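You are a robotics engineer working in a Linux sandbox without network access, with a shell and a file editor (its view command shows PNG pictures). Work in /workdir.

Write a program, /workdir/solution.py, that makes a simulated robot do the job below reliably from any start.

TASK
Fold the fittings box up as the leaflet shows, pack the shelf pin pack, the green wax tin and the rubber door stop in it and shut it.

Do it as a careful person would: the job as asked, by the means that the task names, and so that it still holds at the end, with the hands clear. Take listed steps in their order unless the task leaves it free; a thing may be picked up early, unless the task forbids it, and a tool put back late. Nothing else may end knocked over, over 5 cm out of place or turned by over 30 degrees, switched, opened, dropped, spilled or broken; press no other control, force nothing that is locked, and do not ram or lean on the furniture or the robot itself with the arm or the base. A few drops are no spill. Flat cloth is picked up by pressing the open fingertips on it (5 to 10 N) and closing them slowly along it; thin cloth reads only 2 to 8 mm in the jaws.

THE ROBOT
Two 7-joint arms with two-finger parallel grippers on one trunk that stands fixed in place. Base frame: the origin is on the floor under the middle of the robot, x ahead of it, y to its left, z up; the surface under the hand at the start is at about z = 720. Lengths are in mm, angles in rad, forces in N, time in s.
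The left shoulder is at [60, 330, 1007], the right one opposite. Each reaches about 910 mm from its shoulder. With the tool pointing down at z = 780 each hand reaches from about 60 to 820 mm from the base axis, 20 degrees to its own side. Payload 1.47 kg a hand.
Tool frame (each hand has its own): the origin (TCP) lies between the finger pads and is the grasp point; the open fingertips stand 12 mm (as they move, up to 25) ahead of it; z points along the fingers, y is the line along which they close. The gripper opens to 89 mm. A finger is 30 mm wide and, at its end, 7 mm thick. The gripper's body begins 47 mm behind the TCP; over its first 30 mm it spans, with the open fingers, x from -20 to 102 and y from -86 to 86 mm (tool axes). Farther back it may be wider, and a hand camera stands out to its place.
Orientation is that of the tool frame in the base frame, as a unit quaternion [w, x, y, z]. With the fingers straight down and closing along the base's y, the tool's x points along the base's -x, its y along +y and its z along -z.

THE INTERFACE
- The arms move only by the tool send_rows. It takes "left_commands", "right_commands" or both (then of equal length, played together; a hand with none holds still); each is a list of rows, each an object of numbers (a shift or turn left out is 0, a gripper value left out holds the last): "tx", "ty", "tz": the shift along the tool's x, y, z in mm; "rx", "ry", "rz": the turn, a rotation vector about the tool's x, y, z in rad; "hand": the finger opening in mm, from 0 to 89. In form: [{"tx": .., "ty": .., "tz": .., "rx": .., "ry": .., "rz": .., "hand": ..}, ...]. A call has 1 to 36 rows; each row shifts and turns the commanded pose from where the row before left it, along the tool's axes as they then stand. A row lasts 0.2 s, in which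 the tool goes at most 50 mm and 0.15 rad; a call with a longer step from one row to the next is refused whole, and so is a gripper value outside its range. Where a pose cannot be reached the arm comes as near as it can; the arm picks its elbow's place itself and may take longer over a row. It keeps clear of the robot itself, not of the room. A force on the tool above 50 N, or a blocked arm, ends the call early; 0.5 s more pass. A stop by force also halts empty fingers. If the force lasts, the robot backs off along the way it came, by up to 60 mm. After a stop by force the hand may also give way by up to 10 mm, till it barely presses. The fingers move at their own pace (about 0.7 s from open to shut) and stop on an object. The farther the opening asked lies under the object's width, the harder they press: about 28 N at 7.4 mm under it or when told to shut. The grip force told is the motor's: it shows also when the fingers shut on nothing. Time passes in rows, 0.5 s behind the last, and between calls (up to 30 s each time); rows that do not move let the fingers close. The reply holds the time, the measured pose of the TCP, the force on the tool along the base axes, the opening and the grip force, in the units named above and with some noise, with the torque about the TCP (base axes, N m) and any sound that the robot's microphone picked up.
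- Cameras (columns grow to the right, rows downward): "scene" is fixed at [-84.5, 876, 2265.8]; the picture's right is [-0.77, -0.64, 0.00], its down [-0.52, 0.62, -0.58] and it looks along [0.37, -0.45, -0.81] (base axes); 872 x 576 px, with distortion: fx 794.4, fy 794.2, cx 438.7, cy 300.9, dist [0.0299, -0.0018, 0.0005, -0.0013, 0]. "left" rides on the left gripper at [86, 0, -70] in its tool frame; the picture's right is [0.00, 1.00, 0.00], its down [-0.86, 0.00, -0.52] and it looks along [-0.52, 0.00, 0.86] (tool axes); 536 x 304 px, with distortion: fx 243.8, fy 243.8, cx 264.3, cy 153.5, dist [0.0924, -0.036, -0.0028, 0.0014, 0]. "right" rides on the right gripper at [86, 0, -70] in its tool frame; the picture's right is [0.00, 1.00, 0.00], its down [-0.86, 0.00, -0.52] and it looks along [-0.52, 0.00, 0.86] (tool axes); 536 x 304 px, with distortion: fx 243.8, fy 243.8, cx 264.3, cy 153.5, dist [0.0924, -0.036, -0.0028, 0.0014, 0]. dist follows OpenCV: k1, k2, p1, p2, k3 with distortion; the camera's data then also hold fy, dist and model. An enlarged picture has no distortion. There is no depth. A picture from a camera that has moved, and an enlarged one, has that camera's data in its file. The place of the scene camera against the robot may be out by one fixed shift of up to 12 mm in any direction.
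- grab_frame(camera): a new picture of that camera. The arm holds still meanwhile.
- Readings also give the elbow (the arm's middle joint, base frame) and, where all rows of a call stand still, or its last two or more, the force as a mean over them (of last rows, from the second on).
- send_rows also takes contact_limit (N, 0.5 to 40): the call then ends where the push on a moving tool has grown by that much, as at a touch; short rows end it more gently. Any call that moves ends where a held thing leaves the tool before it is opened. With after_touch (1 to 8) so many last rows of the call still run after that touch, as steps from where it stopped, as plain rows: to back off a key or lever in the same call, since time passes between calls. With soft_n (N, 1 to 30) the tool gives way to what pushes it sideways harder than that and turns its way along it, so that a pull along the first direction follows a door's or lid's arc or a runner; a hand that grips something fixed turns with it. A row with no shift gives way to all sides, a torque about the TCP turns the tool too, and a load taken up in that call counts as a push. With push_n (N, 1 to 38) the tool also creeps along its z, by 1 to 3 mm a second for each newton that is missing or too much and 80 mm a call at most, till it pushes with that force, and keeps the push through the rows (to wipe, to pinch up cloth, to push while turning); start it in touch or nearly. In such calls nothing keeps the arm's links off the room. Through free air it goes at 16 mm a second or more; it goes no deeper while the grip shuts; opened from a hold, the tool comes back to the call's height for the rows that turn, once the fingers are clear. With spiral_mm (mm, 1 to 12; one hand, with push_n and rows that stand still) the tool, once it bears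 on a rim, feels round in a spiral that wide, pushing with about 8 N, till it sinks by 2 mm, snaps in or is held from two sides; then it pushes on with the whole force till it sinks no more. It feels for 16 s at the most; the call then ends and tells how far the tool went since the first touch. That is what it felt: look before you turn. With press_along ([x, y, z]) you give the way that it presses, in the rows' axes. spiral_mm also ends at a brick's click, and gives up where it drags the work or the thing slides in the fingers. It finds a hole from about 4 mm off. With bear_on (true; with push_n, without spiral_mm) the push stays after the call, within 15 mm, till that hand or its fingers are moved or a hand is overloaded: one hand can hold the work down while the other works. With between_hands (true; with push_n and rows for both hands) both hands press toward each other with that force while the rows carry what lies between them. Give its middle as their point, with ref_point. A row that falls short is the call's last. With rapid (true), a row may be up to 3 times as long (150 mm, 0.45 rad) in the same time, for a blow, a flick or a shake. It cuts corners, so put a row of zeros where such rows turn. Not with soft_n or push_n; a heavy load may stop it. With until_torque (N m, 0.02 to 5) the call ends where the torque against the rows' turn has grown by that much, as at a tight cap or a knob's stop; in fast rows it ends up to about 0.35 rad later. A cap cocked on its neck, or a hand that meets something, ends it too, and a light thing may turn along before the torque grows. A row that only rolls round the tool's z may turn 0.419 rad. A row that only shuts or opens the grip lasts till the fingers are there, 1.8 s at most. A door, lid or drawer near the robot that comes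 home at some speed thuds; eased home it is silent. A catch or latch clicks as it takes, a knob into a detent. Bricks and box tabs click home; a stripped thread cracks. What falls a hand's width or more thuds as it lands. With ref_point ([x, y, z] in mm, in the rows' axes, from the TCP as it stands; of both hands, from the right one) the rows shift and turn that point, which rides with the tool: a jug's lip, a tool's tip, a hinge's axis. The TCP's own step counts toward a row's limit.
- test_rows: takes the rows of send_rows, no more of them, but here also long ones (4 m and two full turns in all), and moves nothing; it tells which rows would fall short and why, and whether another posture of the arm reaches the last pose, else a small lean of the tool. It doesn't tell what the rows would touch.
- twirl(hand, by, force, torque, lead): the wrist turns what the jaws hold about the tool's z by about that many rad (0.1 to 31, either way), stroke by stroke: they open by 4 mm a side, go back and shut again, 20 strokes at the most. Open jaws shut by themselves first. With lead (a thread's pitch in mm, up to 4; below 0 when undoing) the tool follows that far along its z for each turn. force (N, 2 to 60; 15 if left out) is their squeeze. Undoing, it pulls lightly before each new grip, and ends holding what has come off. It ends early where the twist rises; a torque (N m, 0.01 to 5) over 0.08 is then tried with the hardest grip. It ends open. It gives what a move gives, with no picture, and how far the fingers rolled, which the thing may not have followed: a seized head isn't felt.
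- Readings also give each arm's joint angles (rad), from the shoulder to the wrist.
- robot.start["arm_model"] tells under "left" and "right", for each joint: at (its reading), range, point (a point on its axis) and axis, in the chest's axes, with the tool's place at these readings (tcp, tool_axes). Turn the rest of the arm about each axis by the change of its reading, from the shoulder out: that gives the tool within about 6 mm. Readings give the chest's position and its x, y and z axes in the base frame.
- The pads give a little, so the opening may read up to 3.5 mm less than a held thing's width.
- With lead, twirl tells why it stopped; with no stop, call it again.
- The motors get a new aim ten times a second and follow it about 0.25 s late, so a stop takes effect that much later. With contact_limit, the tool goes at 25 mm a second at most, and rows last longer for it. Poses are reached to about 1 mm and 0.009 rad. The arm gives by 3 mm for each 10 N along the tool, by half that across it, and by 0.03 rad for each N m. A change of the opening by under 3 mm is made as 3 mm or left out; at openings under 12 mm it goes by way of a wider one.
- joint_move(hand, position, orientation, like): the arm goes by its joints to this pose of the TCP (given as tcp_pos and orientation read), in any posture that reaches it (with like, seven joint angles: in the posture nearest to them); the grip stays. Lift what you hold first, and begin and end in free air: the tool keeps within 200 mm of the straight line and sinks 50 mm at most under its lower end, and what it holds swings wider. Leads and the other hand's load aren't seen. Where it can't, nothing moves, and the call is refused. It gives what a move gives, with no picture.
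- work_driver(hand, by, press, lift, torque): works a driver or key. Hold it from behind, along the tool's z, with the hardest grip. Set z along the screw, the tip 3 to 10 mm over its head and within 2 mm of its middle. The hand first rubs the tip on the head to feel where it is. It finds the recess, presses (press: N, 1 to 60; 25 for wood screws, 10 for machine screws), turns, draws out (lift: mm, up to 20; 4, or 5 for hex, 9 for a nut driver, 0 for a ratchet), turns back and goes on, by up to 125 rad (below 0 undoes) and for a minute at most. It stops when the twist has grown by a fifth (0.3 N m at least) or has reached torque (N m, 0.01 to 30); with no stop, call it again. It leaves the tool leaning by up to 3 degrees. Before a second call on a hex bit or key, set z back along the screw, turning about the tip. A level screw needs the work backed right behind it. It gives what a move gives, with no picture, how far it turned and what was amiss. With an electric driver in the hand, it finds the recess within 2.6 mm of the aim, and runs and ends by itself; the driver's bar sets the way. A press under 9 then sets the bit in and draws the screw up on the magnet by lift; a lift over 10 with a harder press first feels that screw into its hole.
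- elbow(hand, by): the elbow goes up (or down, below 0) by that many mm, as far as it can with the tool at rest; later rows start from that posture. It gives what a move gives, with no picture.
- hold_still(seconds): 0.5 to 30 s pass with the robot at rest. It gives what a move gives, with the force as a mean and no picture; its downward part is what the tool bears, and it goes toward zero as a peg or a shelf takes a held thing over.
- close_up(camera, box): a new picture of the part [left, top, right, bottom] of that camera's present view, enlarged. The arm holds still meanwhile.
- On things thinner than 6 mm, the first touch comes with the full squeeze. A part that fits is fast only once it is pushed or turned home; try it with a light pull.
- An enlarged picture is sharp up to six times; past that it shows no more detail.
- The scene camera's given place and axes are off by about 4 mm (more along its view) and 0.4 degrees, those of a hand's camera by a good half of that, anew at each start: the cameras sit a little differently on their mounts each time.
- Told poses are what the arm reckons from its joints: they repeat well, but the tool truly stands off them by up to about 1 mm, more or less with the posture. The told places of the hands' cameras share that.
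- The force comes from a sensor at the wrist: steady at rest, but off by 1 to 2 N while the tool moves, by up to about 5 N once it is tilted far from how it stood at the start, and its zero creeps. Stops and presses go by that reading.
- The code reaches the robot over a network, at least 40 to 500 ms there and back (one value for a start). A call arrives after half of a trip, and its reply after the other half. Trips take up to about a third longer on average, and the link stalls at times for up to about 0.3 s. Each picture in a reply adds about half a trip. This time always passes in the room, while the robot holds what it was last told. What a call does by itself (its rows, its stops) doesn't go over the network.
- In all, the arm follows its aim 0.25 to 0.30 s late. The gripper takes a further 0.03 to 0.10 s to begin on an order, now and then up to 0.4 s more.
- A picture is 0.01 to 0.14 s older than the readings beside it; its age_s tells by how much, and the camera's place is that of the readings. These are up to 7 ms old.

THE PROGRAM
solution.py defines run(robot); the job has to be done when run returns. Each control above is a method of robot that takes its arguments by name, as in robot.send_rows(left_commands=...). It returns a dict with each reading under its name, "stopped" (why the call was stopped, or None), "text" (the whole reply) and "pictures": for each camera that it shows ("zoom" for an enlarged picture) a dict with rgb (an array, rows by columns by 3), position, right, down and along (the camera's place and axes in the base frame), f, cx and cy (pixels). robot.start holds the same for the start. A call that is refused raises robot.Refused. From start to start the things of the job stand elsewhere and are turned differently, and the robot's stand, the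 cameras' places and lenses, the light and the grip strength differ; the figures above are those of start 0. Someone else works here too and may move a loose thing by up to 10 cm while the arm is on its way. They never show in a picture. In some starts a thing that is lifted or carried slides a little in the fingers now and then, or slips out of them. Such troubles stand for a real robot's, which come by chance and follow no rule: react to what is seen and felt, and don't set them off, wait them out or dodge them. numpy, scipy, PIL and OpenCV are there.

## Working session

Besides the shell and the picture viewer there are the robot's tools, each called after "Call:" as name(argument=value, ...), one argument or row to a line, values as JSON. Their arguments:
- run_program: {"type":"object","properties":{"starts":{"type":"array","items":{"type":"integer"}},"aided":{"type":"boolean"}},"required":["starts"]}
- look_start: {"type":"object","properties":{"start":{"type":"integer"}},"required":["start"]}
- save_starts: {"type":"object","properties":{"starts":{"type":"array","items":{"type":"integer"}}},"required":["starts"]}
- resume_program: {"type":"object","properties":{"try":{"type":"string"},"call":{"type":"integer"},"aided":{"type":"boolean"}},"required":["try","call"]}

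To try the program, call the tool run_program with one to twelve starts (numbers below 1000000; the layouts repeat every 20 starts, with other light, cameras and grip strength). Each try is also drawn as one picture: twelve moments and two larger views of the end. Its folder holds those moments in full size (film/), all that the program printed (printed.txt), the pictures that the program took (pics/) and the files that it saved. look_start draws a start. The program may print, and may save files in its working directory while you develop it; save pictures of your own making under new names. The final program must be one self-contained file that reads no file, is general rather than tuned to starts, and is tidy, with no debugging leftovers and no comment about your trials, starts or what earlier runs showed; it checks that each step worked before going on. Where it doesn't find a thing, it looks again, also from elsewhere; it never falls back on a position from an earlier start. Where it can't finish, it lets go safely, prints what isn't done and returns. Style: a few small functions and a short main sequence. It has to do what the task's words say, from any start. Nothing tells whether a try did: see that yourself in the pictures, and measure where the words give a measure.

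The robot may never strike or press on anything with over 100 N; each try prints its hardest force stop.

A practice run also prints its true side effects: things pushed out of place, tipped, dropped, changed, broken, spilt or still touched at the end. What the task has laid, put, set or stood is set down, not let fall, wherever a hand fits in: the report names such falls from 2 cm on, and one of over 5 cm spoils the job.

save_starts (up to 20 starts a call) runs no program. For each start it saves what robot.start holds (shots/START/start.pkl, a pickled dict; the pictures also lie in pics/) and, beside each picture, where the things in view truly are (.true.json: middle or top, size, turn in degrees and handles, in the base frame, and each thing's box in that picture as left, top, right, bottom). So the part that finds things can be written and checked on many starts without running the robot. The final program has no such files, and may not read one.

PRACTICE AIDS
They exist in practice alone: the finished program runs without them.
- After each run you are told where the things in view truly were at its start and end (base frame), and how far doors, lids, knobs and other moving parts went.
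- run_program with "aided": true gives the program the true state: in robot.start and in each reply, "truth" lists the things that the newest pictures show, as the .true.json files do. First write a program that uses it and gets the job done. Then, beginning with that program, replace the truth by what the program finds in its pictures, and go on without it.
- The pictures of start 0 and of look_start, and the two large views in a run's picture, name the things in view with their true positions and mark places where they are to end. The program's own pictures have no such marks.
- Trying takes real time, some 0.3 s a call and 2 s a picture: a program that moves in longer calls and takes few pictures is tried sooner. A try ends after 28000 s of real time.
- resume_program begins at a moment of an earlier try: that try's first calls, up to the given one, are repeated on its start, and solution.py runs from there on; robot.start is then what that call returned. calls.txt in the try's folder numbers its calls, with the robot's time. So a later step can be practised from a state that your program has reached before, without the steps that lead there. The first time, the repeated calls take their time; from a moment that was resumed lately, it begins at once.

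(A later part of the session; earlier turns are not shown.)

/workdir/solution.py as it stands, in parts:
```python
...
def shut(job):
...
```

Call:
run_program(
  starts=[10442,23863,37104,48527,59968,61290,74714,86136,97555,123405,345680,567892],
)

```text
start 10442: the program ran to its end; ended at 1221 s after 525 calls; force stops 0; side effects: none; picture: runs/105_start10442/film.png
truly, at the start (base frame, mm): fittings box middle [546.0, -156.0, 722.0], turned -138.0 degrees; shelf pin pack middle [526.0, 167.0, 733.0], turned -94.0 degrees; fittings box inside top [547.0, -157.0, 723.0], turned -138.0 degrees; green wax tin middle [596.0, 117.0, 732.0], turned 169.0 degrees; rubber door stop middle [706.0, 105.0, 735.0], turned 52.0 degrees; watch cushion middle [433.0, 320.0, 737.0], turned -90.0 degrees; watch cushion middle [513.0, 320.0, 737.0], turned -90.0 degrees; short divider middle [565.0, 390.0, 753.0], turned 0.0 degrees; watch cushion middle [593.0, 320.0, 737.0], turned -90.0 degrees; short divider middle [565.0, 420.0, 753.0], turned 0.0 degrees; fittings box right side middle [454.0, -239.0, 722.0], turned to -0.0 degrees (shut 90.0, open 0.0); fittings box right front ear middle [386.0, -163.0, 722.0], turned to -0.0 degrees (shut 90.0, open 0.0); short divider middle [565.0, 450.0, 753.0], turned 0.0 degrees; ring pad middle [673.0, 320.0, 735.0], turned -90.0 degrees; long divider middle [565.0, 480.0, 753.0], turned 0.0 degrees; fittings box front wall middle [480.0, -82.0, 722.0], turned to -0.0 degrees (shut 90.0, open 0.0)
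truly, at the end (base frame, mm): fittings box middle [541.0, -20.0, 721.0], turned -180.0 degrees; shelf pin pack middle [582.0, -24.0, 736.0], turned -90.0 degrees; fittings box inside top [541.0, -22.0, 723.0], turned -180.0 degrees; green wax tin middle [499.0, 6.0, 735.0], turned 170.0 degrees; rubber door stop middle [498.0, -52.0, 738.0], turned 26.0 degrees; watch cushion middle [433.0, 320.0, 737.0], turned -90.0 degrees; watch cushion middle [513.0, 320.0, 737.0], turned -90.0 degrees; fittings box wall top middle [541.0, 53.0, 767.0], turned to 90.6 degrees (shut 90.0, open 0.0); fittings box front wall middle [541.0, 57.0, 744.0], turned to 89.4 degrees (shut 90.0, open 0.0); fittings box inner wall middle [541.0, 49.0, 744.0], turned to 88.5 degrees (shut 90.0, open 0.0); watch cushion middle [593.0, 320.0, 737.0], turned -90.0 degrees; short divider middle [565.0, 390.0, 753.0], turned 0.0 degrees; fittings box left front ear middle [613.0, 53.0, 743.0], turned to 89.6 degrees (shut 90.0, open 0.0); fittings box right side middle [440.0, -20.0, 744.0], turned to 90.9 degrees (shut 90.0, open 0.0); fittings box right lid wing middle [444.0, -25.0, 748.0], turned to 89.9 degrees (shut 90.0, open 0.0); fittings box lid middle [541.0, -27.0, 765.0], turned to 93.7 degrees (shut 90.0, open 0.0)
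truly, parts that move: fittings box right side turns from 90 (shut) to 0 (open) degrees: -0 at the start, -0 to 161.4 on the way, 90.9 at the end; fittings box right front ear turns from 90 (shut) to 0 (open) degrees: -0 at the start, -78.9 to 168.4 on the way, 89.6 at the end; fittings box front wall turns from 90 (shut) to 0 (open) degrees: -0 at the start, -0.7 to 90.6 on the way, 89.4 at the end; fittings box left front ear turns from 90 (shut) to 0 (open) degrees: -0 at the start, -78.9 to 168.4 on the way, 89.6 at the end; fittings box inner wall turns from 90 (shut) to 0 (open) degrees: 0 at the start, 0 to 109 on the way, 88.5 at the end; fittings box wall top turns from 90 (shut) to 0 (open) degrees: 0 at the start, -0.2 to 97.4 on the way, 90.6 at the end; fittings box right back ear turns from 90 (shut) to 0 (open) degrees: 0 at the start, -78.9 to 170.1 on the way, 89.4 at the end; fittings box right lid wing turns from 90 (shut) to 0 (open) degrees: 0 at the start, 0 to 172 on the way, 89.9 at the end
Trying to make room for folding: the fingers missed the green wax tin
The box is folded, packed and shut.

start 23863: the program ran to its end; ended at 1156 s after 534 calls; force stops 0; side effects: none; picture: runs/105_start23863/film.png
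truly, at the start (base frame, mm): fittings box middle [575.0, -118.0, 721.0], turned 167.0 degrees; shelf pin pack middle [508.0, 137.0, 733.0], turned 55.0 degrees; fittings box inside top [575.0, -120.0, 723.0], turned 167.0 degrees; green wax tin middle [618.0, 196.0, 732.0], turned 175.0 degrees; rubber door stop middle [671.0, 111.0, 735.0], turned 129.0 degrees; fittings box left back ear middle [674.0, -241.0, 721.0], turned to 0.0 degrees (shut 90.0, open 0.0); fittings box back wall middle [553.0, -215.0, 721.0], turned to -0.0 degrees (shut 90.0, open 0.0); fittings box left lid wing middle [643.0, -334.0, 721.0], turned to 0.0 degrees (shut 90.0, open 0.0); fittings box lid middle [533.0, -306.0, 721.0], turned to 0.0 degrees (shut 90.0, open 0.0); fittings box left side middle [696.0, -145.0, 721.0], turned to 0.0 degrees (shut 90.0, open 0.0); fittings box lid flap middle [513.0, -394.0, 721.0], turned to 0.0 degrees (shut 90.0, open 0.0); fittings box right back ear middle [433.0, -187.0, 721.0], turned to 0.0 degrees (shut 90.0, open 0.0); fittings box right lid wing middle [421.0, -284.0, 721.0], turned to 0.0 degrees (shut 90.0, open 0.0); fittings box left front ear middle [718.0, -46.0, 721.0], turned to -0.0 degrees (shut 90.0, open 0.0); fittings box front wall middle [597.0, -21.0, 721.0], turned to -0.0 degrees (shut 90.0, open 0.0); fittings box right side middle [454.0, -91.0, 721.0], turned to 0.0 degrees (shut 90.0, open 0.0)
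truly, at the end (base frame, mm): fittings box middle [545.0, -19.0, 721.0], turned 180.0 degrees; shelf pin pack middle [588.0, -18.0, 736.0], turned 90.0 degrees; green wax tin middle [504.0, 10.0, 735.0], turned 176.0 degrees; rubber door stop middle [503.0, -46.0, 738.0], turned 135.0 degrees; watch cushion middle [433.0, 320.0, 737.0], turned -90.0 degrees; watch cushion middle [513.0, 320.0, 737.0], turned -90.0 degrees; fittings box wall top middle [545.0, 54.0, 766.0], turned to 91.1 degrees (shut 90.0, open 0.0); fittings box front wall middle [545.0, 57.0, 744.0], turned to 89.4 degrees (shut 90.0, open 0.0); fittings box inner wall middle [545.0, 50.0, 744.0], turned to 88.0 degrees (shut 90.0, open 0.0); fittings box lid flap middle [545.0, 46.0, 745.0], turned to 85.5 degrees (shut 90.0, open 0.0); watch cushion middle [593.0, 320.0, 737.0], turned -90.0 degrees; short divider middle [565.0, 390.0, 753.0], turned 0.0 degrees; fittings box right side middle [444.0, -19.0, 744.0], turned to 91.2 degrees (shut 90.0, open 0.0); fittings box right lid wing middle [448.0, -23.0, 748.0], turned to 90.3 degrees (shut 90.0, open 0.0); fittings box left front ear middle [618.0, 54.0, 744.0], turned to 89.6 degrees (shut 90.0, open 0.0); fittings box lid middle [545.0, -26.0, 765.0], turned to 94.0 degrees (shut 90.0, open 0.0)
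truly, parts that move: fittings box left back ear turns from 90 (shut) to 0 (open) degrees: 0 at the start, -78.9 to 169.3 on the way, 89.4 at the end; fittings box back wall turns from 90 (shut) to 0 (open) degrees: -0 at the start, -0.2 to 90.6 on the way, 87.3 at the end; fittings box left lid wing turns from 90 (shut) to 0 (open) degrees: 0 at the start, 0 to 172 on the way, 93.3 at the end; fittings box lid turns from 90 (shut) to 0 (open) degrees: 0 at the start, -0.3 to 94 on the way, 94 at the end; fittings box left side turns from 90 (shut) to 0 (open) degrees: 0 at the start, 0 to 160.9 on the way, 90.9 at the end; fittings box lid flap turns from 90 (shut) to 0 (open) degrees: 0 at the start, 0 to 105.8 on the way, 85.5 at the end; fittings box right back ear turns from 90 (shut) to 0 (open) degrees: 0 at the start, -78.9 to 170.5 on the way, 89.4 at the end; fittings box right lid wing turns from 90 (shut) to 0 (open) degrees: 0 at the start, 0 to 172 on the way, 90.3 at the end
Trying to pack the green wax tin: stopped in row 8 (left hand): the held thing left the tool; the commanded pose is now the measured one
The box is folded, packed and shut.

start 37104: the program ran to its end; ended at 1291 s after 532 calls; force stops 0; side effects: none; picture: runs/105_start37104/film.png
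truly, at the start (base frame, mm): fittings box middle [555.0, -185.0, 722.0], turned 179.0 degrees; shelf pin pack middle [597.0, 177.0, 733.0], turned 134.0 degrees; fittings box inside top [555.0, -187.0, 723.0], turned 179.0 degrees; green wax tin middle [422.0, 172.0, 732.0], turned -60.0 degrees; rubber door stop middle [457.0, 62.0, 735.0], turned 137.0 degrees; fittings box right side middle [431.0, -183.0, 722.0], turned to -0.0 degrees (shut 90.0, open 0.0); fittings box right back ear middle [430.0, -282.0, 722.0], turned to 0.0 degrees (shut 90.0, open 0.0); fittings box right front ear middle [433.0, -81.0, 722.0], turned to -0.0 degrees (shut 90.0, open 0.0); watch cushion middle [433.0, 320.0, 737.0], turned -90.0 degrees; watch cushion middle [513.0, 320.0, 737.0], turned -90.0 degrees; fittings box back wall middle [554.0, -284.0, 722.0], turned to -0.1 degrees (shut 90.0, open 0.0); fittings box front wall middle [557.0, -86.0, 722.0], turned to -0.0 degrees (shut 90.0, open 0.0); fittings box wall top middle [558.0, -60.0, 722.0], turned to 0.0 degrees (shut 90.0, open 0.0); fittings box right lid wing middle [438.0, -379.0, 721.0], turned to 0.0 degrees (shut 90.0, open 0.0); fittings box inner wall middle [558.0, -35.0, 722.0], turned to 0.0 degrees (shut 90.0, open 0.0); watch cushion middle [593.0, 320.0, 737.0], turned -90.0 degrees
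truly, at the end (base frame, mm): fittings box middle [541.0, -12.0, 721.0], turned -180.0 degrees; rubber door stop middle [500.0, -41.0, 738.0], turned 136.0 degrees; watch cushion middle [433.0, 320.0, 737.0], turned -90.0 degrees; fittings box wall top middle [541.0, 62.0, 766.0], turned to 90.7 degrees (shut 90.0, open 0.0); watch cushion middle [513.0, 320.0, 737.0], turned -90.0 degrees; fittings box front wall middle [541.0, 65.0, 744.0], turned to 89.4 degrees (shut 90.0, open 0.0); fittings box lid flap middle [541.0, 54.0, 744.0], turned to 85.2 degrees (shut 90.0, open 0.0); watch cushion middle [593.0, 320.0, 737.0], turned -90.0 degrees; fittings box right side middle [440.0, -12.0, 744.0], turned to 90.9 degrees (shut 90.0, open 0.0); short divider middle [565.0, 390.0, 753.0], turned 0.0 degrees; fittings box right lid wing middle [444.0, -17.0, 747.0], turned to 89.9 degrees (shut 90.0, open 0.0); fittings box lid middle [541.0, -19.0, 764.0], turned to 94.3 degrees (shut 90.0, open 0.0); short divider middle [565.0, 420.0, 753.0], turned 0.0 degrees; ring pad middle [673.0, 320.0, 735.0], turned -90.0 degrees; short divider middle [565.0, 450.0, 753.0], turned 0.0 degrees; fittings box left side middle [643.0, -11.0, 744.0], turned to 90.8 degrees (shut 90.0, open 0.0)
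truly, parts that move: fittings box right side turns from 90 (shut) to 0 (open) degrees: -0 at the start, -0 to 161.2 on the way, 90.9 at the end; fittings box right back ear turns from 90 (shut) to 0 (open) degrees: 0 at the start, -78.9 to 172 on the way, 89.4 at the end; fittings box right front ear turns from 90 (shut) to 0 (open) degrees: -0 at the start, -78.9 to 166.9 on the way, 89.6 at the end; fittings box back wall turns from 90 (shut) to 0 (open) degrees: -0.1 at the start, -0.1 to 90.6 on the way, 87.3 at the end; fittings box front wall turns from 90 (shut) to 0 (open) degrees: -0 at the start, -0.5 to 90.6 on the way, 89.4 at the end; fittings box wall top turns from 90 (shut) to 0 (open) degrees: 0 at the start, -0.2 to 97.4 on the way, 90.7 at the end; fittings box right lid wing turns from 90 (shut) to 0 (open) degrees: 0 at the start, 0 to 172 on the way, 89.9 at the end; fittings box inner wall turns from 90 (shut) to 0 (open) degrees: 0 at the start, 0 to 108.7 on the way, 88.4 at the end
Trying to pack the rubber door stop: the fingers missed the rubber door stop
The box is folded, packed and shut.

start 48527: the program ran to its end; ended at 1231 s after 551 calls; force stops 0; side effects: none; picture: runs/105_start48527/film.png
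truly, at the start (base frame, mm): fittings box middle [529.0, -193.0, 721.0], turned -154.0 degrees; shelf pin pack middle [536.0, 47.0, 733.0], turned -108.0 degrees; fittings box inside top [530.0, -195.0, 723.0], turned -154.0 degrees; green wax tin middle [590.0, 141.0, 732.0], turned -83.0 degrees; rubber door stop middle [423.0, -34.0, 735.0], turned 11.0 degrees; watch cushion middle [433.0, 220.0, 737.0], turned -90.0 degrees; watch cushion middle [513.0, 220.0, 737.0], turned -90.0 degrees; fittings box right side middle [418.0, -248.0, 721.0], turned to 0.0 degrees (shut 90.0, open 0.0); fittings box right front ear middle [373.0, -156.0, 721.0], turned to 0.0 degrees (shut 90.0, open 0.0); short divider middle [565.0, 290.0, 753.0], turned 0.0 degrees; watch cushion middle [593.0, 220.0, 737.0], turned -90.0 degrees; fittings box front wall middle [486.0, -104.0, 721.0], turned to 0.0 degrees (shut 90.0, open 0.0); fittings box right back ear middle [461.0, -336.0, 721.0], turned to 0.0 degrees (shut 90.0, open 0.0); short divider middle [565.0, 320.0, 753.0], turned 0.0 degrees; fittings box wall top middle [474.0, -81.0, 722.0], turned to -0.0 degrees (shut 90.0, open 0.0); fittings box inner wall middle [463.0, -58.0, 722.0], turned to 0.0 degrees (shut 90.0, open 0.0)
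truly, at the end (base frame, mm): fittings box middle [544.0, -19.0, 721.0], turned 179.0 degrees; green wax tin middle [501.0, 9.0, 735.0], turned -79.0 degrees; rubber door stop middle [500.0, -50.0, 738.0], turned -8.0 degrees; watch cushion middle [433.0, 220.0, 737.0], turned -90.0 degrees; watch cushion middle [513.0, 220.0, 737.0], turned -90.0 degrees; short divider middle [565.0, 290.0, 753.0], turned 0.0 degrees; fittings box wall top middle [544.0, 54.0, 766.0], turned to 92.6 degrees (shut 90.0, open 0.0); watch cushion middle [593.0, 220.0, 737.0], turned -90.0 degrees; short divider middle [565.0, 320.0, 753.0], turned 0.0 degrees; fittings box front wall middle [544.0, 58.0, 744.0], turned to 89.4 degrees (shut 90.0, open 0.0); fittings box inner wall middle [544.0, 50.0, 744.0], turned to 86.5 degrees (shut 90.0, open 0.0); short divider middle [565.0, 350.0, 753.0], turned 0.0 degrees; long divider middle [565.0, 380.0, 753.0], turned 0.0 degrees; fittings box right side middle [442.0, -18.0, 744.0], turned to 90.9 degrees (shut 90.0, open 0.0); fittings box lid middle [544.0, -26.0, 765.0], turned to 93.8 degrees (shut 90.0, open 0.0); ring pad middle [673.0, 220.0, 735.0], turned -90.0 degrees
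truly, parts that move: fittings box right side turns from 90 (shut) to 0 (open) degrees: 0 at the start, 0 to 161.3 on the way, 90.9 at the end; fittings box right front ear turns from 90 (shut) to 0 (open) degrees: 0 at the start, -78.9 to 169.6 on the way, 89.6 at the end; fittings box front wall turns from 90 (shut) to 0 (open) degrees: 0 at the start, -0.6 to 90.6 on the way, 89.4 at the end; fittings box right back ear turns from 90 (shut) to 0 (open) degrees: 0 at the start, -78.9 to 168.6 on the way, 89.4 at the end; fittings box wall top turns from 90 (shut) to 0 (open) degrees: -0 at the start, -0.2 to 98 on the way, 92.6 at the end; fittings box inner wall turns from 90 (shut) to 0 (open) degrees: 0 at the start, 0 to 108.9 on the way, 86.5 at the end; fittings box right lid wing turns from 90 (shut) to 0 (open) degrees: 0 at the start, 0 to 172 on the way, 89.8 at the end; fittings box lid turns from 90 (shut) to 0 (open) degrees: -0 at the start, -0.1 to 93.8 on the way, 93.8 at the end
The box is folded, packed and shut.

start 59968: the program ran to its end; ended at 1048 s after 479 calls; force stops 0; side effects: none; picture: runs/105_start59968/film.png
truly, at the start (base frame, mm): fittings box middle [563.0, -130.0, 722.0], turned -172.0 degrees; shelf pin pack middle [653.0, 256.0, 733.0], turned 158.0 degrees; fittings box inside top [564.0, -132.0, 723.0], turned -172.0 degrees; green wax tin middle [443.0, 236.0, 732.0], turned -152.0 degrees; rubber door stop middle [737.0, 77.0, 735.0], turned -144.0 degrees; watch cushion middle [433.0, 420.0, 737.0], turned -90.0 degrees; watch cushion middle [513.0, 420.0, 737.0], turned -90.0 degrees; fittings box right side middle [441.0, -148.0, 722.0], turned to -0.0 degrees (shut 90.0, open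 0.0); fittings box right back ear middle [455.0, -245.0, 722.0], turned to 0.0 degrees (shut 90.0, open 0.0); watch cushion middle [593.0, 420.0, 737.0], turned -90.0 degrees; short divider middle [565.0, 490.0, 753.0], turned 0.0 degrees; fittings box right front ear middle [426.0, -47.0, 722.0], turned to -0.0 degrees (shut 90.0, open 0.0); fittings box right lid wing middle [479.0, -341.0, 721.0], turned to 0.0 degrees (shut 90.0, open 0.0); fittings box back wall middle [578.0, -228.0, 722.0], turned to -0.1 degrees (shut 90.0, open 0.0); ring pad middle [673.0, 420.0, 735.0], turned -90.0 degrees; short divider middle [565.0, 520.0, 753.0], turned 0.0 degrees
truly, at the end (base frame, mm): fittings box middle [544.0, -15.0, 721.0], turned 180.0 degrees; shelf pin pack middle [585.0, -13.0, 736.0], turned 90.0 degrees; fittings box inside top [544.0, -17.0, 723.0], turned 180.0 degrees; green wax tin middle [500.0, 14.0, 735.0], turned -169.0 degrees; rubber door stop middle [501.0, -46.0, 738.0], turned -169.0 degrees; fittings box wall top middle [544.0, 59.0, 766.0], turned to 90.9 degrees (shut 90.0, open 0.0); fittings box front wall middle [544.0, 62.0, 744.0], turned to 89.4 degrees (shut 90.0, open 0.0); fittings box inner wall middle [544.0, 55.0, 744.0], turned to 88.2 degrees (shut 90.0, open 0.0); fittings box right side middle [443.0, -15.0, 744.0], turned to 90.6 degrees (shut 90.0, open 0.0); fittings box right lid wing middle [447.0, -19.0, 748.0], turned to 89.8 degrees (shut 90.0, open 0.0); fittings box lid middle [544.0, -22.0, 765.0], turned to 93.8 degrees (shut 90.0, open 0.0); watch cushion middle [433.0, 420.0, 737.0], turned -90.0 degrees; fittings box left side middle [645.0, -15.0, 744.0], turned to 91.1 degrees (shut 90.0, open 0.0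); fittings box back wall middle [544.0, -93.0, 744.0], turned to 87.3 degrees (shut 90.0, open 0.0); fittings box left back ear middle [620.0, -88.0, 743.0], turned to 89.4 degrees (shut 90.0, open 0.0)
truly, parts that move: fittings box right side turns from 90 (shut) to 0 (open) degrees: -0 at the start, -0 to 161.2 on the way, 90.6 at the end; fittings box right back ear turns from 90 (shut) to 0 (open) degrees: 0 at the start, -78.9 to 171.2 on the way, 89.4 at the end; fittings box right front ear turns from 90 (shut) to 0 (open) degrees: -0 at the start, -78.9 to 171.4 on the way, 89.6 at the end; fittings box right lid wing turns from 90 (shut) to 0 (open) degrees: 0 at the start, 0 to 172 on the way, 89.8 at the end; fittings box back wall turns from 90 (shut) to 0 (open) degrees: -0.1 at the start, -0.2 to 90.6 on the way, 87.3 at the end; fittings box inner wall turns from 90 (shut) to 0 (open) degrees: 0 at the start, 0 to 109 on the way, 88.2 at the end; fittings box wall top turns from 90 (shut) to 0 (open) degrees: 0 at the start, -0.2 to 97.3 on the way, 90.9 at the end; fittings box front wall turns from 90 (shut) to 0 (open) degrees: -0 at the start, -0.6 to 90.5 on the way, 89.4 at the end
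The box is folded, packed and shut.

start 61290: the program ran to its end; ended at 1281 s after 520 calls; force stops 0; side effects: none; picture: runs/105_start61290/film.png
truly, at the start (base frame, mm): fittings box middle [585.0, -53.0, 722.0], turned -166.0 degrees; shelf pin pack middle [443.0, 193.0, 733.0], turned 151.0 degrees; fittings box inside top [586.0, -55.0, 723.0], turned -166.0 degrees; green wax tin middle [627.0, 265.0, 732.0], turned -112.0 degrees; rubber door stop middle [700.0, 134.0, 735.0], turned -113.0 degrees; fittings box right side middle [465.0, -83.0, 722.0], turned to -0.0 degrees (shut 90.0, open 0.0); fittings box right front ear middle [440.0, 15.0, 722.0], turned to -0.0 degrees (shut 90.0, open 0.0); watch cushion middle [433.0, 370.0, 737.0], turned -90.0 degrees; fittings box right back ear middle [489.0, -179.0, 722.0], turned to 0.0 degrees (shut 90.0, open 0.0); watch cushion middle [513.0, 370.0, 737.0], turned -90.0 degrees; fittings box inner wall middle [549.0, 93.0, 722.0], turned to 0.0 degrees (shut 90.0, open 0.0); fittings box wall top middle [555.0, 68.0, 722.0], turned to 0.0 degrees (shut 90.0, open 0.0); fittings box front wall middle [561.0, 43.0, 722.0], turned to -0.0 degrees (shut 90.0, open 0.0); watch cushion middle [593.0, 370.0, 737.0], turned -90.0 degrees; fittings box right lid wing middle [522.0, -271.0, 721.0], turned to 0.0 degrees (shut 90.0, open 0.0); fittings box back wall middle [609.0, -150.0, 722.0], turned to -0.1 degrees (shut 90.0, open 0.0)
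truly, at the end (base frame, mm): fittings box middle [542.0, -21.0, 721.0], turned -180.0 degrees; shelf pin pack middle [584.0, -21.0, 736.0], turned 90.0 degrees; rubber door stop middle [500.0, -52.0, 738.0], turned -172.0 degrees; fittings box wall top middle [542.0, 53.0, 766.0], turned to 92.2 degrees (shut 90.0, open 0.0); fittings box front wall middle [542.0, 56.0, 744.0], turned to 89.4 degrees (shut 90.0, open 0.0); fittings box right side middle [441.0, -21.0, 744.0], turned to 90.7 degrees (shut 90.0, open 0.0); fittings box right lid wing middle [445.0, -26.0, 748.0], turned to 90.0 degrees (shut 90.0, open 0.0); fittings box lid middle [542.0, -28.0, 765.0], turned to 94.0 degrees (shut 90.0, open 0.0); ring pad middle [673.0, 370.0, 735.0], turned -90.0 degrees; fittings box left side middle [644.0, -20.0, 744.0], turned to 90.7 degrees (shut 90.0, open 0.0); fittings box back wall middle [543.0, -98.0, 744.0], turned to 87.3 degrees (shut 90.0, open 0.0); long divider middle [565.0, 560.0, 753.0], turned 0.0 degrees
truly, parts that move: fittings box right side turns from 90 (shut) to 0 (open) degrees: -0 at the start, -0 to 161.2 on the way, 90.7 at the end; fittings box right front ear turns from 90 (shut) to 0 (open) degrees: -0 at the start, -78.9 to 168.5 on the way, 89.6 at the end; fittings box right back ear turns from 90 (shut) to 0 (open) degrees: 0 at the start, -78.9 to 170 on the way, 89.4 at the end; fittings box inner wall turns from 90 (shut) to 0 (open) degrees: 0 at the start, 0 to 109.2 on the way, 86.9 at the end; fittings box wall top turns from 90 (shut) to 0 (open) degrees: 0 at the start, -0.2 to 97.1 on the way, 92.2 at the end; fittings box front wall turns from 90 (shut) to 0 (open) degrees: -0 at the start, -0.6 to 90.6 on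 the way, 89.4 at the end; fittings box right lid wing turns from 90 (shut) to 0 (open) degrees: 0 at the start, 0 to 172 on the way, 90 at the end; fittings box back wall turns from 90 (shut) to 0 (open) degrees: -0.1 at the start, -0.4 to 90.6 on the way, 87.3 at the end
Trying to make room for folding: the fingers missed the rubber door stop
The box is folded, packed and shut.

start 74714: the program ran to its end; ended at 1209 s after 611 calls; force stops 0; side effects: none; picture: runs/105_start74714/film.png
truly, at the start (base frame, mm): fittings box middle [567.0, -125.0, 721.0], turned 167.0 degrees; shelf pin pack middle [667.0, 194.0, 733.0], turned 146.0 degrees; fittings box inside top [567.0, -126.0, 723.0], turned 167.0 degrees; green wax tin middle [421.0, 196.0, 732.0], turned -36.0 degrees; rubber door stop middle [545.0, 135.0, 735.0], turned 40.0 degrees; watch cushion middle [513.0, 320.0, 737.0], turned -90.0 degrees; watch cushion middle [433.0, 320.0, 737.0], turned -90.0 degrees; watch cushion middle [593.0, 320.0, 737.0], turned -90.0 degrees; short divider middle [565.0, 390.0, 753.0], turned 0.0 degrees; ring pad middle [673.0, 320.0, 735.0], turned -90.0 degrees; short divider middle [565.0, 420.0, 753.0], turned 0.0 degrees; fittings box inner wall middle [602.0, 22.0, 721.0], turned to 0.0 degrees (shut 90.0, open 0.0); fittings box right front ear middle [470.0, 3.0, 721.0], turned to -0.0 degrees (shut 90.0, open 0.0); fittings box wall top middle [596.0, -3.0, 721.0], turned to -0.0 degrees (shut 90.0, open 0.0); short divider middle [565.0, 450.0, 753.0], turned 0.0 degrees; fittings box right back ear middle [424.0, -192.0, 721.0], turned to 0.0 degrees (shut 90.0, open 0.0)
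truly, at the end (base frame, mm): fittings box middle [543.0, -20.0, 721.0], turned 180.0 degrees; shelf pin pack middle [582.0, -19.0, 736.0], turned 90.0 degrees; fittings box inside top [543.0, -22.0, 723.0], turned 180.0 degrees; green wax tin middle [499.0, 9.0, 735.0], turned -91.0 degrees; rubber door stop middle [496.0, -45.0, 743.0], turned -78.0 degrees; watch cushion middle [433.0, 320.0, 737.0], turned -90.0 degrees; fittings box wall top middle [543.0, 54.0, 766.0], turned to 91.8 degrees (shut 90.0, open 0.0); fittings box front wall middle [543.0, 57.0, 744.0], turned to 89.4 degrees (shut 90.0, open 0.0); fittings box inner wall middle [543.0, 50.0, 744.0], turned to 87.3 degrees (shut 90.0, open 0.0); fittings box right side middle [442.0, -19.0, 744.0], turned to 90.9 degrees (shut 90.0, open 0.0); fittings box lid middle [543.0, -27.0, 765.0], turned to 93.9 degrees (shut 90.0, open 0.0); fittings box left side middle [644.0, -20.0, 744.0], turned to 91.3 degrees (shut 90.0, open 0.0); fittings box back wall middle [542.0, -98.0, 744.0], turned to 87.3 degrees (shut 90.0, open 0.0); fittings box left back ear middle [618.0, -94.0, 743.0], turned to 89.4 degrees (shut 90.0, open 0.0)
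truly, parts that move: fittings box inner wall turns from 90 (shut) to 0 (open) degrees: 0 at the start, 0 to 109.2 on the way, 87.3 at the end; fittings box right front ear turns from 90 (shut) to 0 (open) degrees: -0 at the start, -78.9 to 169.7 on the way, 89.6 at the end; fittings box wall top turns from 90 (shut) to 0 (open) degrees: -0 at the start, -0.2 to 98.5 on the way, 91.8 at the end; fittings box right back ear turns from 90 (shut) to 0 (open) degrees: 0 at the start, -78.9 to 169.5 on the way, 89.4 at the end; fittings box back wall turns from 90 (shut) to 0 (open) degrees: -0 at the start, -0.4 to 90.6 on the way, 87.3 at the end; fittings box lid flap turns from 90 (shut) to 0 (open) degrees: 0 at the start, 0 to 106.6 on the way, 85.6 at the end; fittings box lid turns from 90 (shut) to 0 (open) degrees: 0 at the start, -0.1 to 93.9 on the way, 93.9 at the end; fittings box right lid wing turns from 90 (shut) to 0 (open) degrees: 0 at the start, 0 to 172 on the way, 90 at the end
Trying to pack the rubber door stop: stopped in row 9 (left hand): the held thing left the tool; the commanded pose is now the measured one
Trying to pack the rubber door stop: stopped in row 8 (left hand): the force on the tool changed by as much as was asked; the commanded pose now lies on the row's line, as far along as the tool got
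Trying to pack the rubber door stop: the fingers missed the rubber door stop
The box is folded, packed and shut.

start 86136: the program ran to its end; ended at 1035 s after 479 calls; force stops 0; side effects: none; picture: runs/105_start86136/film.png
truly, at the start (base frame, mm): fittings box middle [592.0, -165.0, 721.0], turned -167.0 degrees; shelf pin pack middle [422.0, 158.0, 733.0], turned 59.0 degrees; fittings box inside top [592.0, -166.0, 723.0], turned -167.0 degrees; green wax tin middle [619.0, 153.0, 732.0], turned -142.0 degrees; rubber door stop middle [621.0, 244.0, 735.0], turned -33.0 degrees; watch cushion middle [513.0, 320.0, 737.0], turned -90.0 degrees; short divider middle [565.0, 390.0, 753.0], turned 0.0 degrees; watch cushion middle [433.0, 320.0, 737.0], turned -90.0 degrees; watch cushion middle [593.0, 320.0, 737.0], turned -90.0 degrees; short divider middle [565.0, 420.0, 753.0], turned 0.0 degrees; short divider middle [565.0, 450.0, 753.0], turned 0.0 degrees; fittings box right side middle [471.0, -192.0, 721.0], turned to 0.0 degrees (shut 90.0, open 0.0); long divider middle [565.0, 480.0, 753.0], turned 0.0 degrees; fittings box right front ear middle [448.0, -93.0, 721.0], turned to -0.0 degrees (shut 90.0, open 0.0); ring pad middle [673.0, 320.0, 735.0], turned -90.0 degrees; fittings box right back ear middle [493.0, -289.0, 721.0], turned to 0.0 degrees (shut 90.0, open 0.0)
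truly, at the end (base frame, mm): fittings box middle [541.0, -20.0, 721.0], turned -180.0 degrees; rubber door stop middle [500.0, -53.0, 738.0], turned -39.0 degrees; watch cushion middle [433.0, 320.0, 737.0], turned -90.0 degrees; fittings box wall top middle [541.0, 54.0, 767.0], turned to 90.0 degrees (shut 90.0, open 0.0); watch cushion middle [513.0, 320.0, 737.0], turned -90.0 degrees; fittings box front wall middle [541.0, 57.0, 744.0], turned to 89.4 degrees (shut 90.0, open 0.0); fittings box inner wall middle [541.0, 50.0, 744.0], turned to 89.1 degrees (shut 90.0, open 0.0); watch cushion middle [593.0, 320.0, 737.0], turned -90.0 degrees; fittings box right side middle [440.0, -21.0, 744.0], turned to 91.2 degrees (shut 90.0, open 0.0); fittings box right lid wing middle [444.0, -25.0, 747.0], turned to 90.0 degrees (shut 90.0, open 0.0); fittings box lid middle [541.0, -27.0, 764.0], turned to 94.5 degrees (shut 90.0, open 0.0); ring pad middle [673.0, 320.0, 735.0], turned -90.0 degrees; fittings box left side middle [643.0, -19.0, 744.0], turned to 91.0 degrees (shut 90.0, open 0.0); fittings box back wall middle [542.0, -98.0, 744.0], turned to 87.3 degrees (shut 90.0, open 0.0)
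truly, parts that move: fittings box right side turns from 90 (shut) to 0 (open) degrees: 0 at the start, 0 to 161.3 on the way, 91.2 at the end; fittings box right front ear turns from 90 (shut) to 0 (open) degrees: -0 at the start, -78.9 to 169.3 on the way, 89.6 at the end; fittings box right back ear turns from 90 (shut) to 0 (open) degrees: 0 at the start, -78.9 to 171.5 on the way, 89.4 at the end; fittings box inner wall turns from 90 (shut) to 0 (open) degrees: 0 at the start, 0 to 109.7 on the way, 89.1 at the end; fittings box wall top turns from 90 (shut) to 0 (open) degrees: -0 at the start, -0.2 to 91.4 on the way, 90 at the end; fittings box right lid wing turns from 90 (shut) to 0 (open) degrees: 0 at the start, 0 to 172 on the way, 90 at the end; fittings box lid turns from 90 (shut) to 0 (open) degrees: 0 at the start, 0 to 94.5 on the way, 94.5 at the end; fittings box lid flap turns from 90 (shut) to 0 (open) degrees: 0 at the start, 0 to 106.9 on the way, 85.1 at the end
The box is folded, packed and shut.

start 97555: the program ran to its end; ended at 1250 s after 532 calls; force stops 0; side effects: none; picture: runs/105_start97555/film.png
truly, at the start (base frame, mm): fittings box middle [592.0, -46.0, 722.0], turned -167.0 degrees; shelf pin pack middle [488.0, 175.0, 733.0], turned 3.0 degrees; fittings box inside top [593.0, -48.0, 723.0], turned -167.0 degrees; green wax tin middle [695.0, 179.0, 732.0], turned -108.0 degrees; rubber door stop middle [739.0, 300.0, 735.0], turned 87.0 degrees; fittings box right back ear middle [494.0, -171.0, 722.0], turned to 0.0 degrees (shut 90.0, open 0.0); fittings box right side middle [471.0, -75.0, 722.0], turned to -0.0 degrees (shut 90.0, open 0.0); fittings box right lid wing middle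 [526.0, -263.0, 721.0], turned to 0.0 degrees (shut 90.0, open 0.0); fittings box right front ear middle [448.0, 24.0, 722.0], turned to -0.0 degrees (shut 90.0, open 0.0); fittings box back wall middle [615.0, -143.0, 722.0], turned to -0.1 degrees (shut 90.0, open 0.0); fittings box lid middle [637.0, -234.0, 721.0], turned to 0.1 degrees (shut 90.0, open 0.0); fittings box inner wall middle [558.0, 100.0, 722.0], turned to 0.0 degrees (shut 90.0, open 0.0); fittings box front wall middle [569.0, 50.0, 722.0], turned to -0.0 degrees (shut 90.0, open 0.0); watch cushion middle [483.0, 420.0, 737.0], turned -90.0 degrees; fittings box wall top middle [563.0, 76.0, 722.0], turned to 0.0 degrees (shut 90.0, open 0.0); watch cushion middle [563.0, 420.0, 737.0], turned -90.0 degrees
truly, at the end (base frame, mm): rubber door stop middle [550.0, -51.0, 738.0], turned -28.0 degrees; fittings box right side middle [490.0, -21.0, 744.0], turned to 91.1 degrees (shut 90.0, open 0.0); watch cushion middle [483.0, 420.0, 737.0], turned -90.0 degrees; watch cushion middle [563.0, 420.0, 737.0], turned -90.0 degrees; watch cushion middle [643.0, 420.0, 737.0], turned -90.0 degrees; short divider middle [615.0, 490.0, 753.0], turned 0.0 degrees; fittings box back wall middle [591.0, -98.0, 744.0], turned to 87.3 degrees (shut 90.0, open 0.0); short divider middle [615.0, 520.0, 753.0], turned 0.0 degrees; ring pad middle [723.0, 420.0, 735.0], turned -90.0 degrees; short divider middle [615.0, 550.0, 753.0], turned 0.0 degrees
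truly, parts that move: fittings box right back ear turns from 90 (shut) to 0 (open) degrees: 0 at the start, -78.9 to 171 on the way, 89.4 at the end; fittings box right side turns from 90 (shut) to 0 (open) degrees: -0 at the start, -0 to 161.1 on the way, 91.1 at the end; fittings box right lid wing turns from 90 (shut) to 0 (open) degrees: 0 at the start, 0 to 172 on the way, 90.6 at the end; fittings box right front ear turns from 90 (shut) to 0 (open) degrees: -0 at the start, -78.9 to 170.5 on the way, 89.6 at the end; fittings box back wall turns from 90 (shut) to 0 (open) degrees: -0.1 at the start, -0.5 to 90.6 on the way, 87.3 at the end; fittings box lid turns from 90 (shut) to 0 (open) degrees: 0.1 at the start, -1 to 94.1 on the way, 94.1 at the end; fittings box inner wall turns from 90 (shut) to 0 (open) degrees: 0 at the start, 0 to 108.2 on the way, 88.2 at the end; fittings box front wall turns from 90 (shut) to 0 (open) degrees: -0 at the start, -0.7 to 90.6 on the way, 89.4 at the end
The box is folded, packed and shut.

start 123405: the program ran to its end; ended at 1295 s after 630 calls; force stops 0; side effects: none; picture: runs/105_start123405/film.png
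truly, at the start (base frame, mm): fittings box middle [606.0, -271.0, 722.0], turned -147.0 degrees; shelf pin pack middle [453.0, 151.0, 733.0], turned -44.0 degrees; fittings box inside top [607.0, -273.0, 723.0], turned -147.0 degrees; green wax tin middle [508.0, -48.0, 732.0], turned 109.0 degrees; rubber door stop middle [540.0, 103.0, 735.0], turned -31.0 degrees; fittings box right front ear middle [447.0, -254.0, 722.0], turned to -0.0 degrees (shut 90.0, open 0.0); fittings box right side middle [503.0, -339.0, 722.0], turned to -0.0 degrees (shut 90.0, open 0.0); fittings box wall top middle [537.0, -167.0, 722.0], turned to 0.0 degrees (shut 90.0, open 0.0); fittings box front wall middle [552.0, -188.0, 722.0], turned to -0.0 degrees (shut 90.0, open 0.0); fittings box inner wall middle [523.0, -145.0, 722.0], turned to 0.0 degrees (shut 90.0, open 0.0); watch cushion middle [433.0, 270.0, 737.0], turned -90.0 degrees; fittings box right back ear middle [557.0, -422.0, 722.0], turned to 0.0 degrees (shut 90.0, open 0.0); watch cushion middle [513.0, 270.0, 737.0], turned -90.0 degrees; fittings box back wall middle [661.0, -354.0, 722.0], turned to -0.1 degrees (shut 90.0, open 0.0); fittings box left front ear middle [654.0, -118.0, 722.0], turned to -0.0 degrees (shut 90.0, open 0.0); watch cushion middle [593.0, 270.0, 737.0], turned -90.0 degrees
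truly, at the end (base frame, mm): fittings box middle [543.0, -14.0, 721.0], turned 180.0 degrees; shelf pin pack middle [584.0, -12.0, 736.0], turned -90.0 degrees; fittings box inside top [543.0, -16.0, 723.0], turned 180.0 degrees; green wax tin middle [499.0, 13.0, 735.0], turned 152.0 degrees; rubber door stop middle [500.0, -39.0, 743.0], turned -138.0 degrees; watch cushion middle [433.0, 270.0, 737.0], turned -90.0 degrees; watch cushion middle [513.0, 270.0, 737.0], turned -90.0 degrees; fittings box wall top middle [543.0, 59.0, 766.0], turned to 92.5 degrees (shut 90.0, open 0.0); fittings box front wall middle [543.0, 63.0, 744.0], turned to 89.4 degrees (shut 90.0, open 0.0); watch cushion middle [593.0, 270.0, 737.0], turned -90.0 degrees; short divider middle [565.0, 340.0, 753.0], turned 0.0 degrees; fittings box inner wall middle [543.0, 56.0, 744.0], turned to 86.6 degrees (shut 90.0, open 0.0); fittings box lid flap middle [543.0, 51.0, 745.0], turned to 85.5 degrees (shut 90.0, open 0.0); short divider middle [565.0, 370.0, 753.0], turned 0.0 degrees; fittings box right side middle [442.0, -14.0, 744.0], turned to 90.6 degrees (shut 90.0, open 0.0); short divider middle [565.0, 400.0, 753.0], turned 0.0 degrees
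truly, parts that move: fittings box right front ear turns from 90 (shut) to 0 (open) degrees: -0 at the start, -78.9 to 170.2 on the way, 89.6 at the end; fittings box right side turns from 90 (shut) to 0 (open) degrees: -0 at the start, -0 to 161.2 on the way, 90.6 at the end; fittings box wall top turns from 90 (shut) to 0 (open) degrees: 0 at the start, -0.2 to 97.8 on the way, 92.5 at the end; fittings box front wall turns from 90 (shut) to 0 (open) degrees: -0 at the start, -1.4 to 90.5 on the way, 89.4 at the end; fittings box inner wall turns from 90 (shut) to 0 (open) degrees: 0 at the start, 0 to 104.7 on the way, 86.6 at the end; fittings box right back ear turns from 90 (shut) to 0 (open) degrees: 0 at the start, -78.9 to 169.2 on the way, 89.4 at the end; fittings box back wall turns from 90 (shut) to 0 (open) degrees: -0.1 at the start, -0.4 to 90.6 on the way, 87.3 at the end; fittings box left front ear turns from 90 (shut) to 0 (open) degrees: -0 at the start, -78.9 to 168.4 on the way, 89.6 at the end
Trying to make room for folding: stopped in row 8 (left hand): the held thing left the tool; the commanded pose is now the measured one
Trying to pack the rubber door stop: the fingers missed the rubber door stop
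The box is folded, packed and shut.

start 345680: the program ran to its end; ended at 1173 s after 512 calls; force stops 0; side effects: none; picture: runs/105_start345680/film.png
truly, at the start (base frame, mm): fittings box middle [583.0, -12.0, 722.0], turned -151.0 degrees; shelf pin pack middle [444.0, 225.0, 733.0], turned 140.0 degrees; fittings box inside top [583.0, -13.0, 723.0], turned -151.0 degrees; green wax tin middle [554.0, 245.0, 732.0], turned -27.0 degrees; rubber door stop middle [631.0, 231.0, 735.0], turned -100.0 degrees; fittings box right side middle [474.0, -71.0, 722.0], turned to -0.0 degrees (shut 90.0, open 0.0); fittings box right back ear middle [521.0, -157.0, 722.0], turned to 0.0 degrees (shut 90.0, open 0.0); fittings box back wall middle [630.0, -99.0, 722.0], turned to -0.1 degrees (shut 90.0, open 0.0); watch cushion middle [593.0, 420.0, 737.0], turned -90.0 degrees; watch cushion middle [513.0, 420.0, 737.0], turned -90.0 degrees; short divider middle [565.0, 490.0, 753.0], turned 0.0 degrees; fittings box right front ear middle [425.0, 19.0, 722.0], turned to -0.0 degrees (shut 90.0, open 0.0); fittings box right lid wing middle [576.0, -238.0, 721.0], turned to 0.0 degrees (shut 90.0, open 0.0); watch cushion middle [433.0, 420.0, 737.0], turned -90.0 degrees; ring pad middle [673.0, 420.0, 735.0], turned -90.0 degrees; short divider middle [565.0, 520.0, 753.0], turned 0.0 degrees
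truly, at the end (base frame, mm): fittings box middle [543.0, -17.0, 721.0], turned -180.0 degrees; fittings box inside top [543.0, -18.0, 723.0], turned -180.0 degrees; rubber door stop middle [500.0, -45.0, 738.0], turned -104.0 degrees; fittings box wall top middle [543.0, 57.0, 766.0], turned to 94.1 degrees (shut 90.0, open 0.0); fittings box front wall middle [543.0, 60.0, 744.0], turned to 89.4 degrees (shut 90.0, open 0.0); fittings box inner wall middle [543.0, 53.0, 744.0], turned to 85.0 degrees (shut 90.0, open 0.0); fittings box lid flap middle [543.0, 49.0, 745.0], turned to 85.6 degrees (shut 90.0, open 0.0); fittings box right side middle [442.0, -17.0, 744.0], turned to 90.6 degrees (shut 90.0, open 0.0); fittings box right lid wing middle [446.0, -21.0, 748.0], turned to 89.7 degrees (shut 90.0, open 0.0); fittings box lid middle [543.0, -24.0, 765.0], turned to 94.0 degrees (shut 90.0, open 0.0); watch cushion middle [593.0, 420.0, 737.0], turned -90.0 degrees; fittings box left side middle [644.0, -16.0, 744.0], turned to 91.6 degrees (shut 90.0, open 0.0); short divider middle [565.0, 490.0, 753.0], turned 0.0 degrees; fittings box back wall middle [543.0, -94.0, 744.0], turned to 87.3 degrees (shut 90.0, open 0.0); ring pad middle [673.0, 420.0, 735.0], turned -90.0 degrees; short divider middle [565.0, 520.0, 753.0], turned 0.0 degrees
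truly, parts that move: fittings box right side turns from 90 (shut) to 0 (open) degrees: -0 at the start, -0 to 161.2 on the way, 90.6 at the end; fittings box right back ear turns from 90 (shut) to 0 (open) degrees: 0 at the start, -78.9 to 169 on the way, 89.4 at the end; fittings box back wall turns from 90 (shut) to 0 (open) degrees: -0.1 at the start, -0.1 to 90.6 on the way, 87.3 at the end; fittings box right front ear turns from 90 (shut) to 0 (open) degrees: -0 at the start, -78.9 to 171.3 on the way, 89.6 at the end; fittings box right lid wing turns from 90 (shut) to 0 (open) degrees: 0 at the start, 0 to 172 on the way, 89.7 at the end; fittings box inner wall turns from 90 (shut) to 0 (open) degrees: 0 at the start, 0 to 109.1 on the way, 85 at the end; fittings box wall top turns from 90 (shut) to 0 (open) degrees: 0 at the start, -0.2 to 94.1 on the way, 94.1 at the end; fittings box front wall turns from 90 (shut) to 0 (open) degrees: -0 at the start, -1 to 90.6 on the way, 89.4 at the end
The box is folded, packed and shut.

start 567892: the program ran to its end; ended at 1117 s after 518 calls; force stops 0; side effects: none; picture: runs/105_start567892/film.png
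truly, at the start (base frame, mm): fittings box middle [550.0, -233.0, 721.0], turned 177.0 degrees; shelf pin pack middle [697.0, 147.0, 733.0], turned -16.0 degrees; fittings box inside top [550.0, -235.0, 723.0], turned 177.0 degrees; green wax tin middle [442.0, 46.0, 732.0], turned -117.0 degrees; rubber door stop middle [620.0, 56.0, 735.0], turned 173.0 degrees; watch cushion middle [433.0, 220.0, 737.0], turned -90.0 degrees; watch cushion middle [513.0, 220.0, 737.0], turned -90.0 degrees; watch cushion middle [593.0, 220.0, 737.0], turned -90.0 degrees; short divider middle [565.0, 290.0, 753.0], turned 0.0 degrees; fittings box right side middle [426.0, -227.0, 721.0], turned to 0.0 degrees (shut 90.0, open 0.0); fittings box right front ear middle [432.0, -125.0, 721.0], turned to -0.0 degrees (shut 90.0, open 0.0); short divider middle [565.0, 320.0, 753.0], turned 0.0 degrees; fittings box inner wall middle [558.0, -83.0, 721.0], turned to 0.0 degrees (shut 90.0, open 0.0); fittings box front wall middle [555.0, -134.0, 721.0], turned to -0.0 degrees (shut 90.0, open 0.0); fittings box right back ear middle [421.0, -325.0, 721.0], turned to 0.0 degrees (shut 90.0, open 0.0); fittings box wall top middle [557.0, -108.0, 721.0], turned to -0.0 degrees (shut 90.0, open 0.0)
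truly, at the end (base frame, mm): fittings box middle [543.0, -18.0, 721.0], turned -179.0 degrees; rubber door stop middle [502.0, -53.0, 738.0], turned 174.0 degrees; watch cushion middle [433.0, 220.0, 737.0], turned -90.0 degrees; watch cushion middle [513.0, 220.0, 737.0], turned -90.0 degrees; short divider middle [565.0, 290.0, 753.0], turned 0.0 degrees; fittings box wall top middle [543.0, 55.0, 766.0], turned to 91.5 degrees (shut 90.0, open 0.0); watch cushion middle [593.0, 220.0, 737.0], turned -90.0 degrees; short divider middle [565.0, 320.0, 753.0], turned 0.0 degrees; fittings box front wall middle [543.0, 59.0, 744.0], turned to 89.4 degrees (shut 90.0, open 0.0); fittings box inner wall middle [543.0, 52.0, 744.0], turned to 87.6 degrees (shut 90.0, open 0.0); short divider middle [565.0, 350.0, 753.0], turned 0.0 degrees; long divider middle [565.0, 380.0, 753.0], turned 0.0 degrees; fittings box right side middle [442.0, -19.0, 744.0], turned to 90.8 degrees (shut 90.0, open 0.0); fittings box lid middle [544.0, -25.0, 765.0], turned to 93.6 degrees (shut 90.0, open 0.0); ring pad middle [670.0, 221.0, 735.0], turned -95.0 degrees; long divider middle [565.0, 410.0, 753.0], turned 0.0 degrees
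truly, parts that move: fittings box right side turns from 90 (shut) to 0 (open) degrees: 0 at the start, 0 to 161.2 on the way, 90.8 at the end; fittings box right front ear turns from 90 (shut) to 0 (open) degrees: -0 at the start, -78.9 to 168.5 on the way, 89.6 at the end; fittings box inner wall turns from 90 (shut) to 0 (open) degrees: 0 at the start, 0 to 109.2 on the way, 87.6 at the end; fittings box front wall turns from 90 (shut) to 0 (open) degrees: -0 at the start, -0.9 to 90.6 on the way, 89.4 at the end; fittings box right back ear turns from 90 (shut) to 0 (open) degrees: 0 at the start, -78.9 to 168 on the way, 89.4 at the end; fittings box wall top turns from 90 (shut) to 0 (open) degrees: -0 at the start, -0.2 to 97.4 on the way, 91.5 at the end; fittings box back wall turns from 90 (shut) to 0 (open) degrees: -0 at the start, -0.2 to 90.7 on the way, 87.2 at the end; fittings box right lid wing turns from 90 (shut) to 0 (open) degrees: 0 at the start, 0 to 172 on the way, 89.9 at the end
The box is folded, packed and shut.
```

```bash
cd /workdir; cmp solution.py runs/105_start10442/solution.py && echo same; python3 - <<'E'
from PIL import Image, ImageDraw
import glob
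ds=sorted(glob.glob('runs/105_*'))
s=Image.new('RGB',(536*3,304*4)); t=Image.new('RGB',(536*3,304*4))
for i,d in enumerate(ds):
    ps=sorted(glob.glob(d+'/pics/*_right.png'))
    for sheet,p in ((s,ps[-3]),(t,ps[-2])):
        im=Image.open(p).convert('RGB'); ImageDraw.Draw(im).text((4,4),d[9:]+' '+p.split('/')[-1],fill=(255,0,0)); sheet.paste(im,((i%3)*536,(i//3)*304))
s.save('view/packed.png'); t.save('view/shut.png')
E
grep -H Trying runs/102_*/printed.txt runs/105_*/printed.txt | cut -c1-170
```

```text
same
runs/102_start832/printed.txt:Trying to make room for folding: the fingers missed the green wax tin
runs/102_start895/printed.txt:Trying to raise the far side: stopped in row 11 (left hand): the force on the tool passed its limit at 50 N (the readings are from after the
runs/105_start10442/printed.txt:Trying to make room for folding: the fingers missed the green wax tin
runs/105_start123405/printed.txt:Trying to make room for folding: stopped in row 8 (left hand): the held thing left the tool; the commanded pose is now the measured one
runs/105_start123405/printed.txt:Trying to pack the rubber door stop: the fingers missed the rubber door stop
runs/105_start23863/printed.txt:Trying to pack the green wax tin: stopped in row 8 (left hand): the held thing left the tool; the commanded pose is now the measured one
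runs/105_start37104/printed.txt:Trying to pack the rubber door stop: the fingers missed the rubber door stop
runs/105_start61290/printed.txt:Trying to make room for folding: the fingers missed the rubber door stop
runs/105_start74714/printed.txt:Trying to pack the rubber door stop: stopped in row 9 (left hand): the held thing left the tool; the commanded pose is now the measured on
runs/105_start74714/printed.txt:Trying to pack the rubber door stop: stopped in row 8 (left hand): the force on the tool changed by as much as was asked; the commanded po
runs/105_start74714/printed.txt:Trying to pack the rubber door stop: the fingers missed the rubber door stop
```

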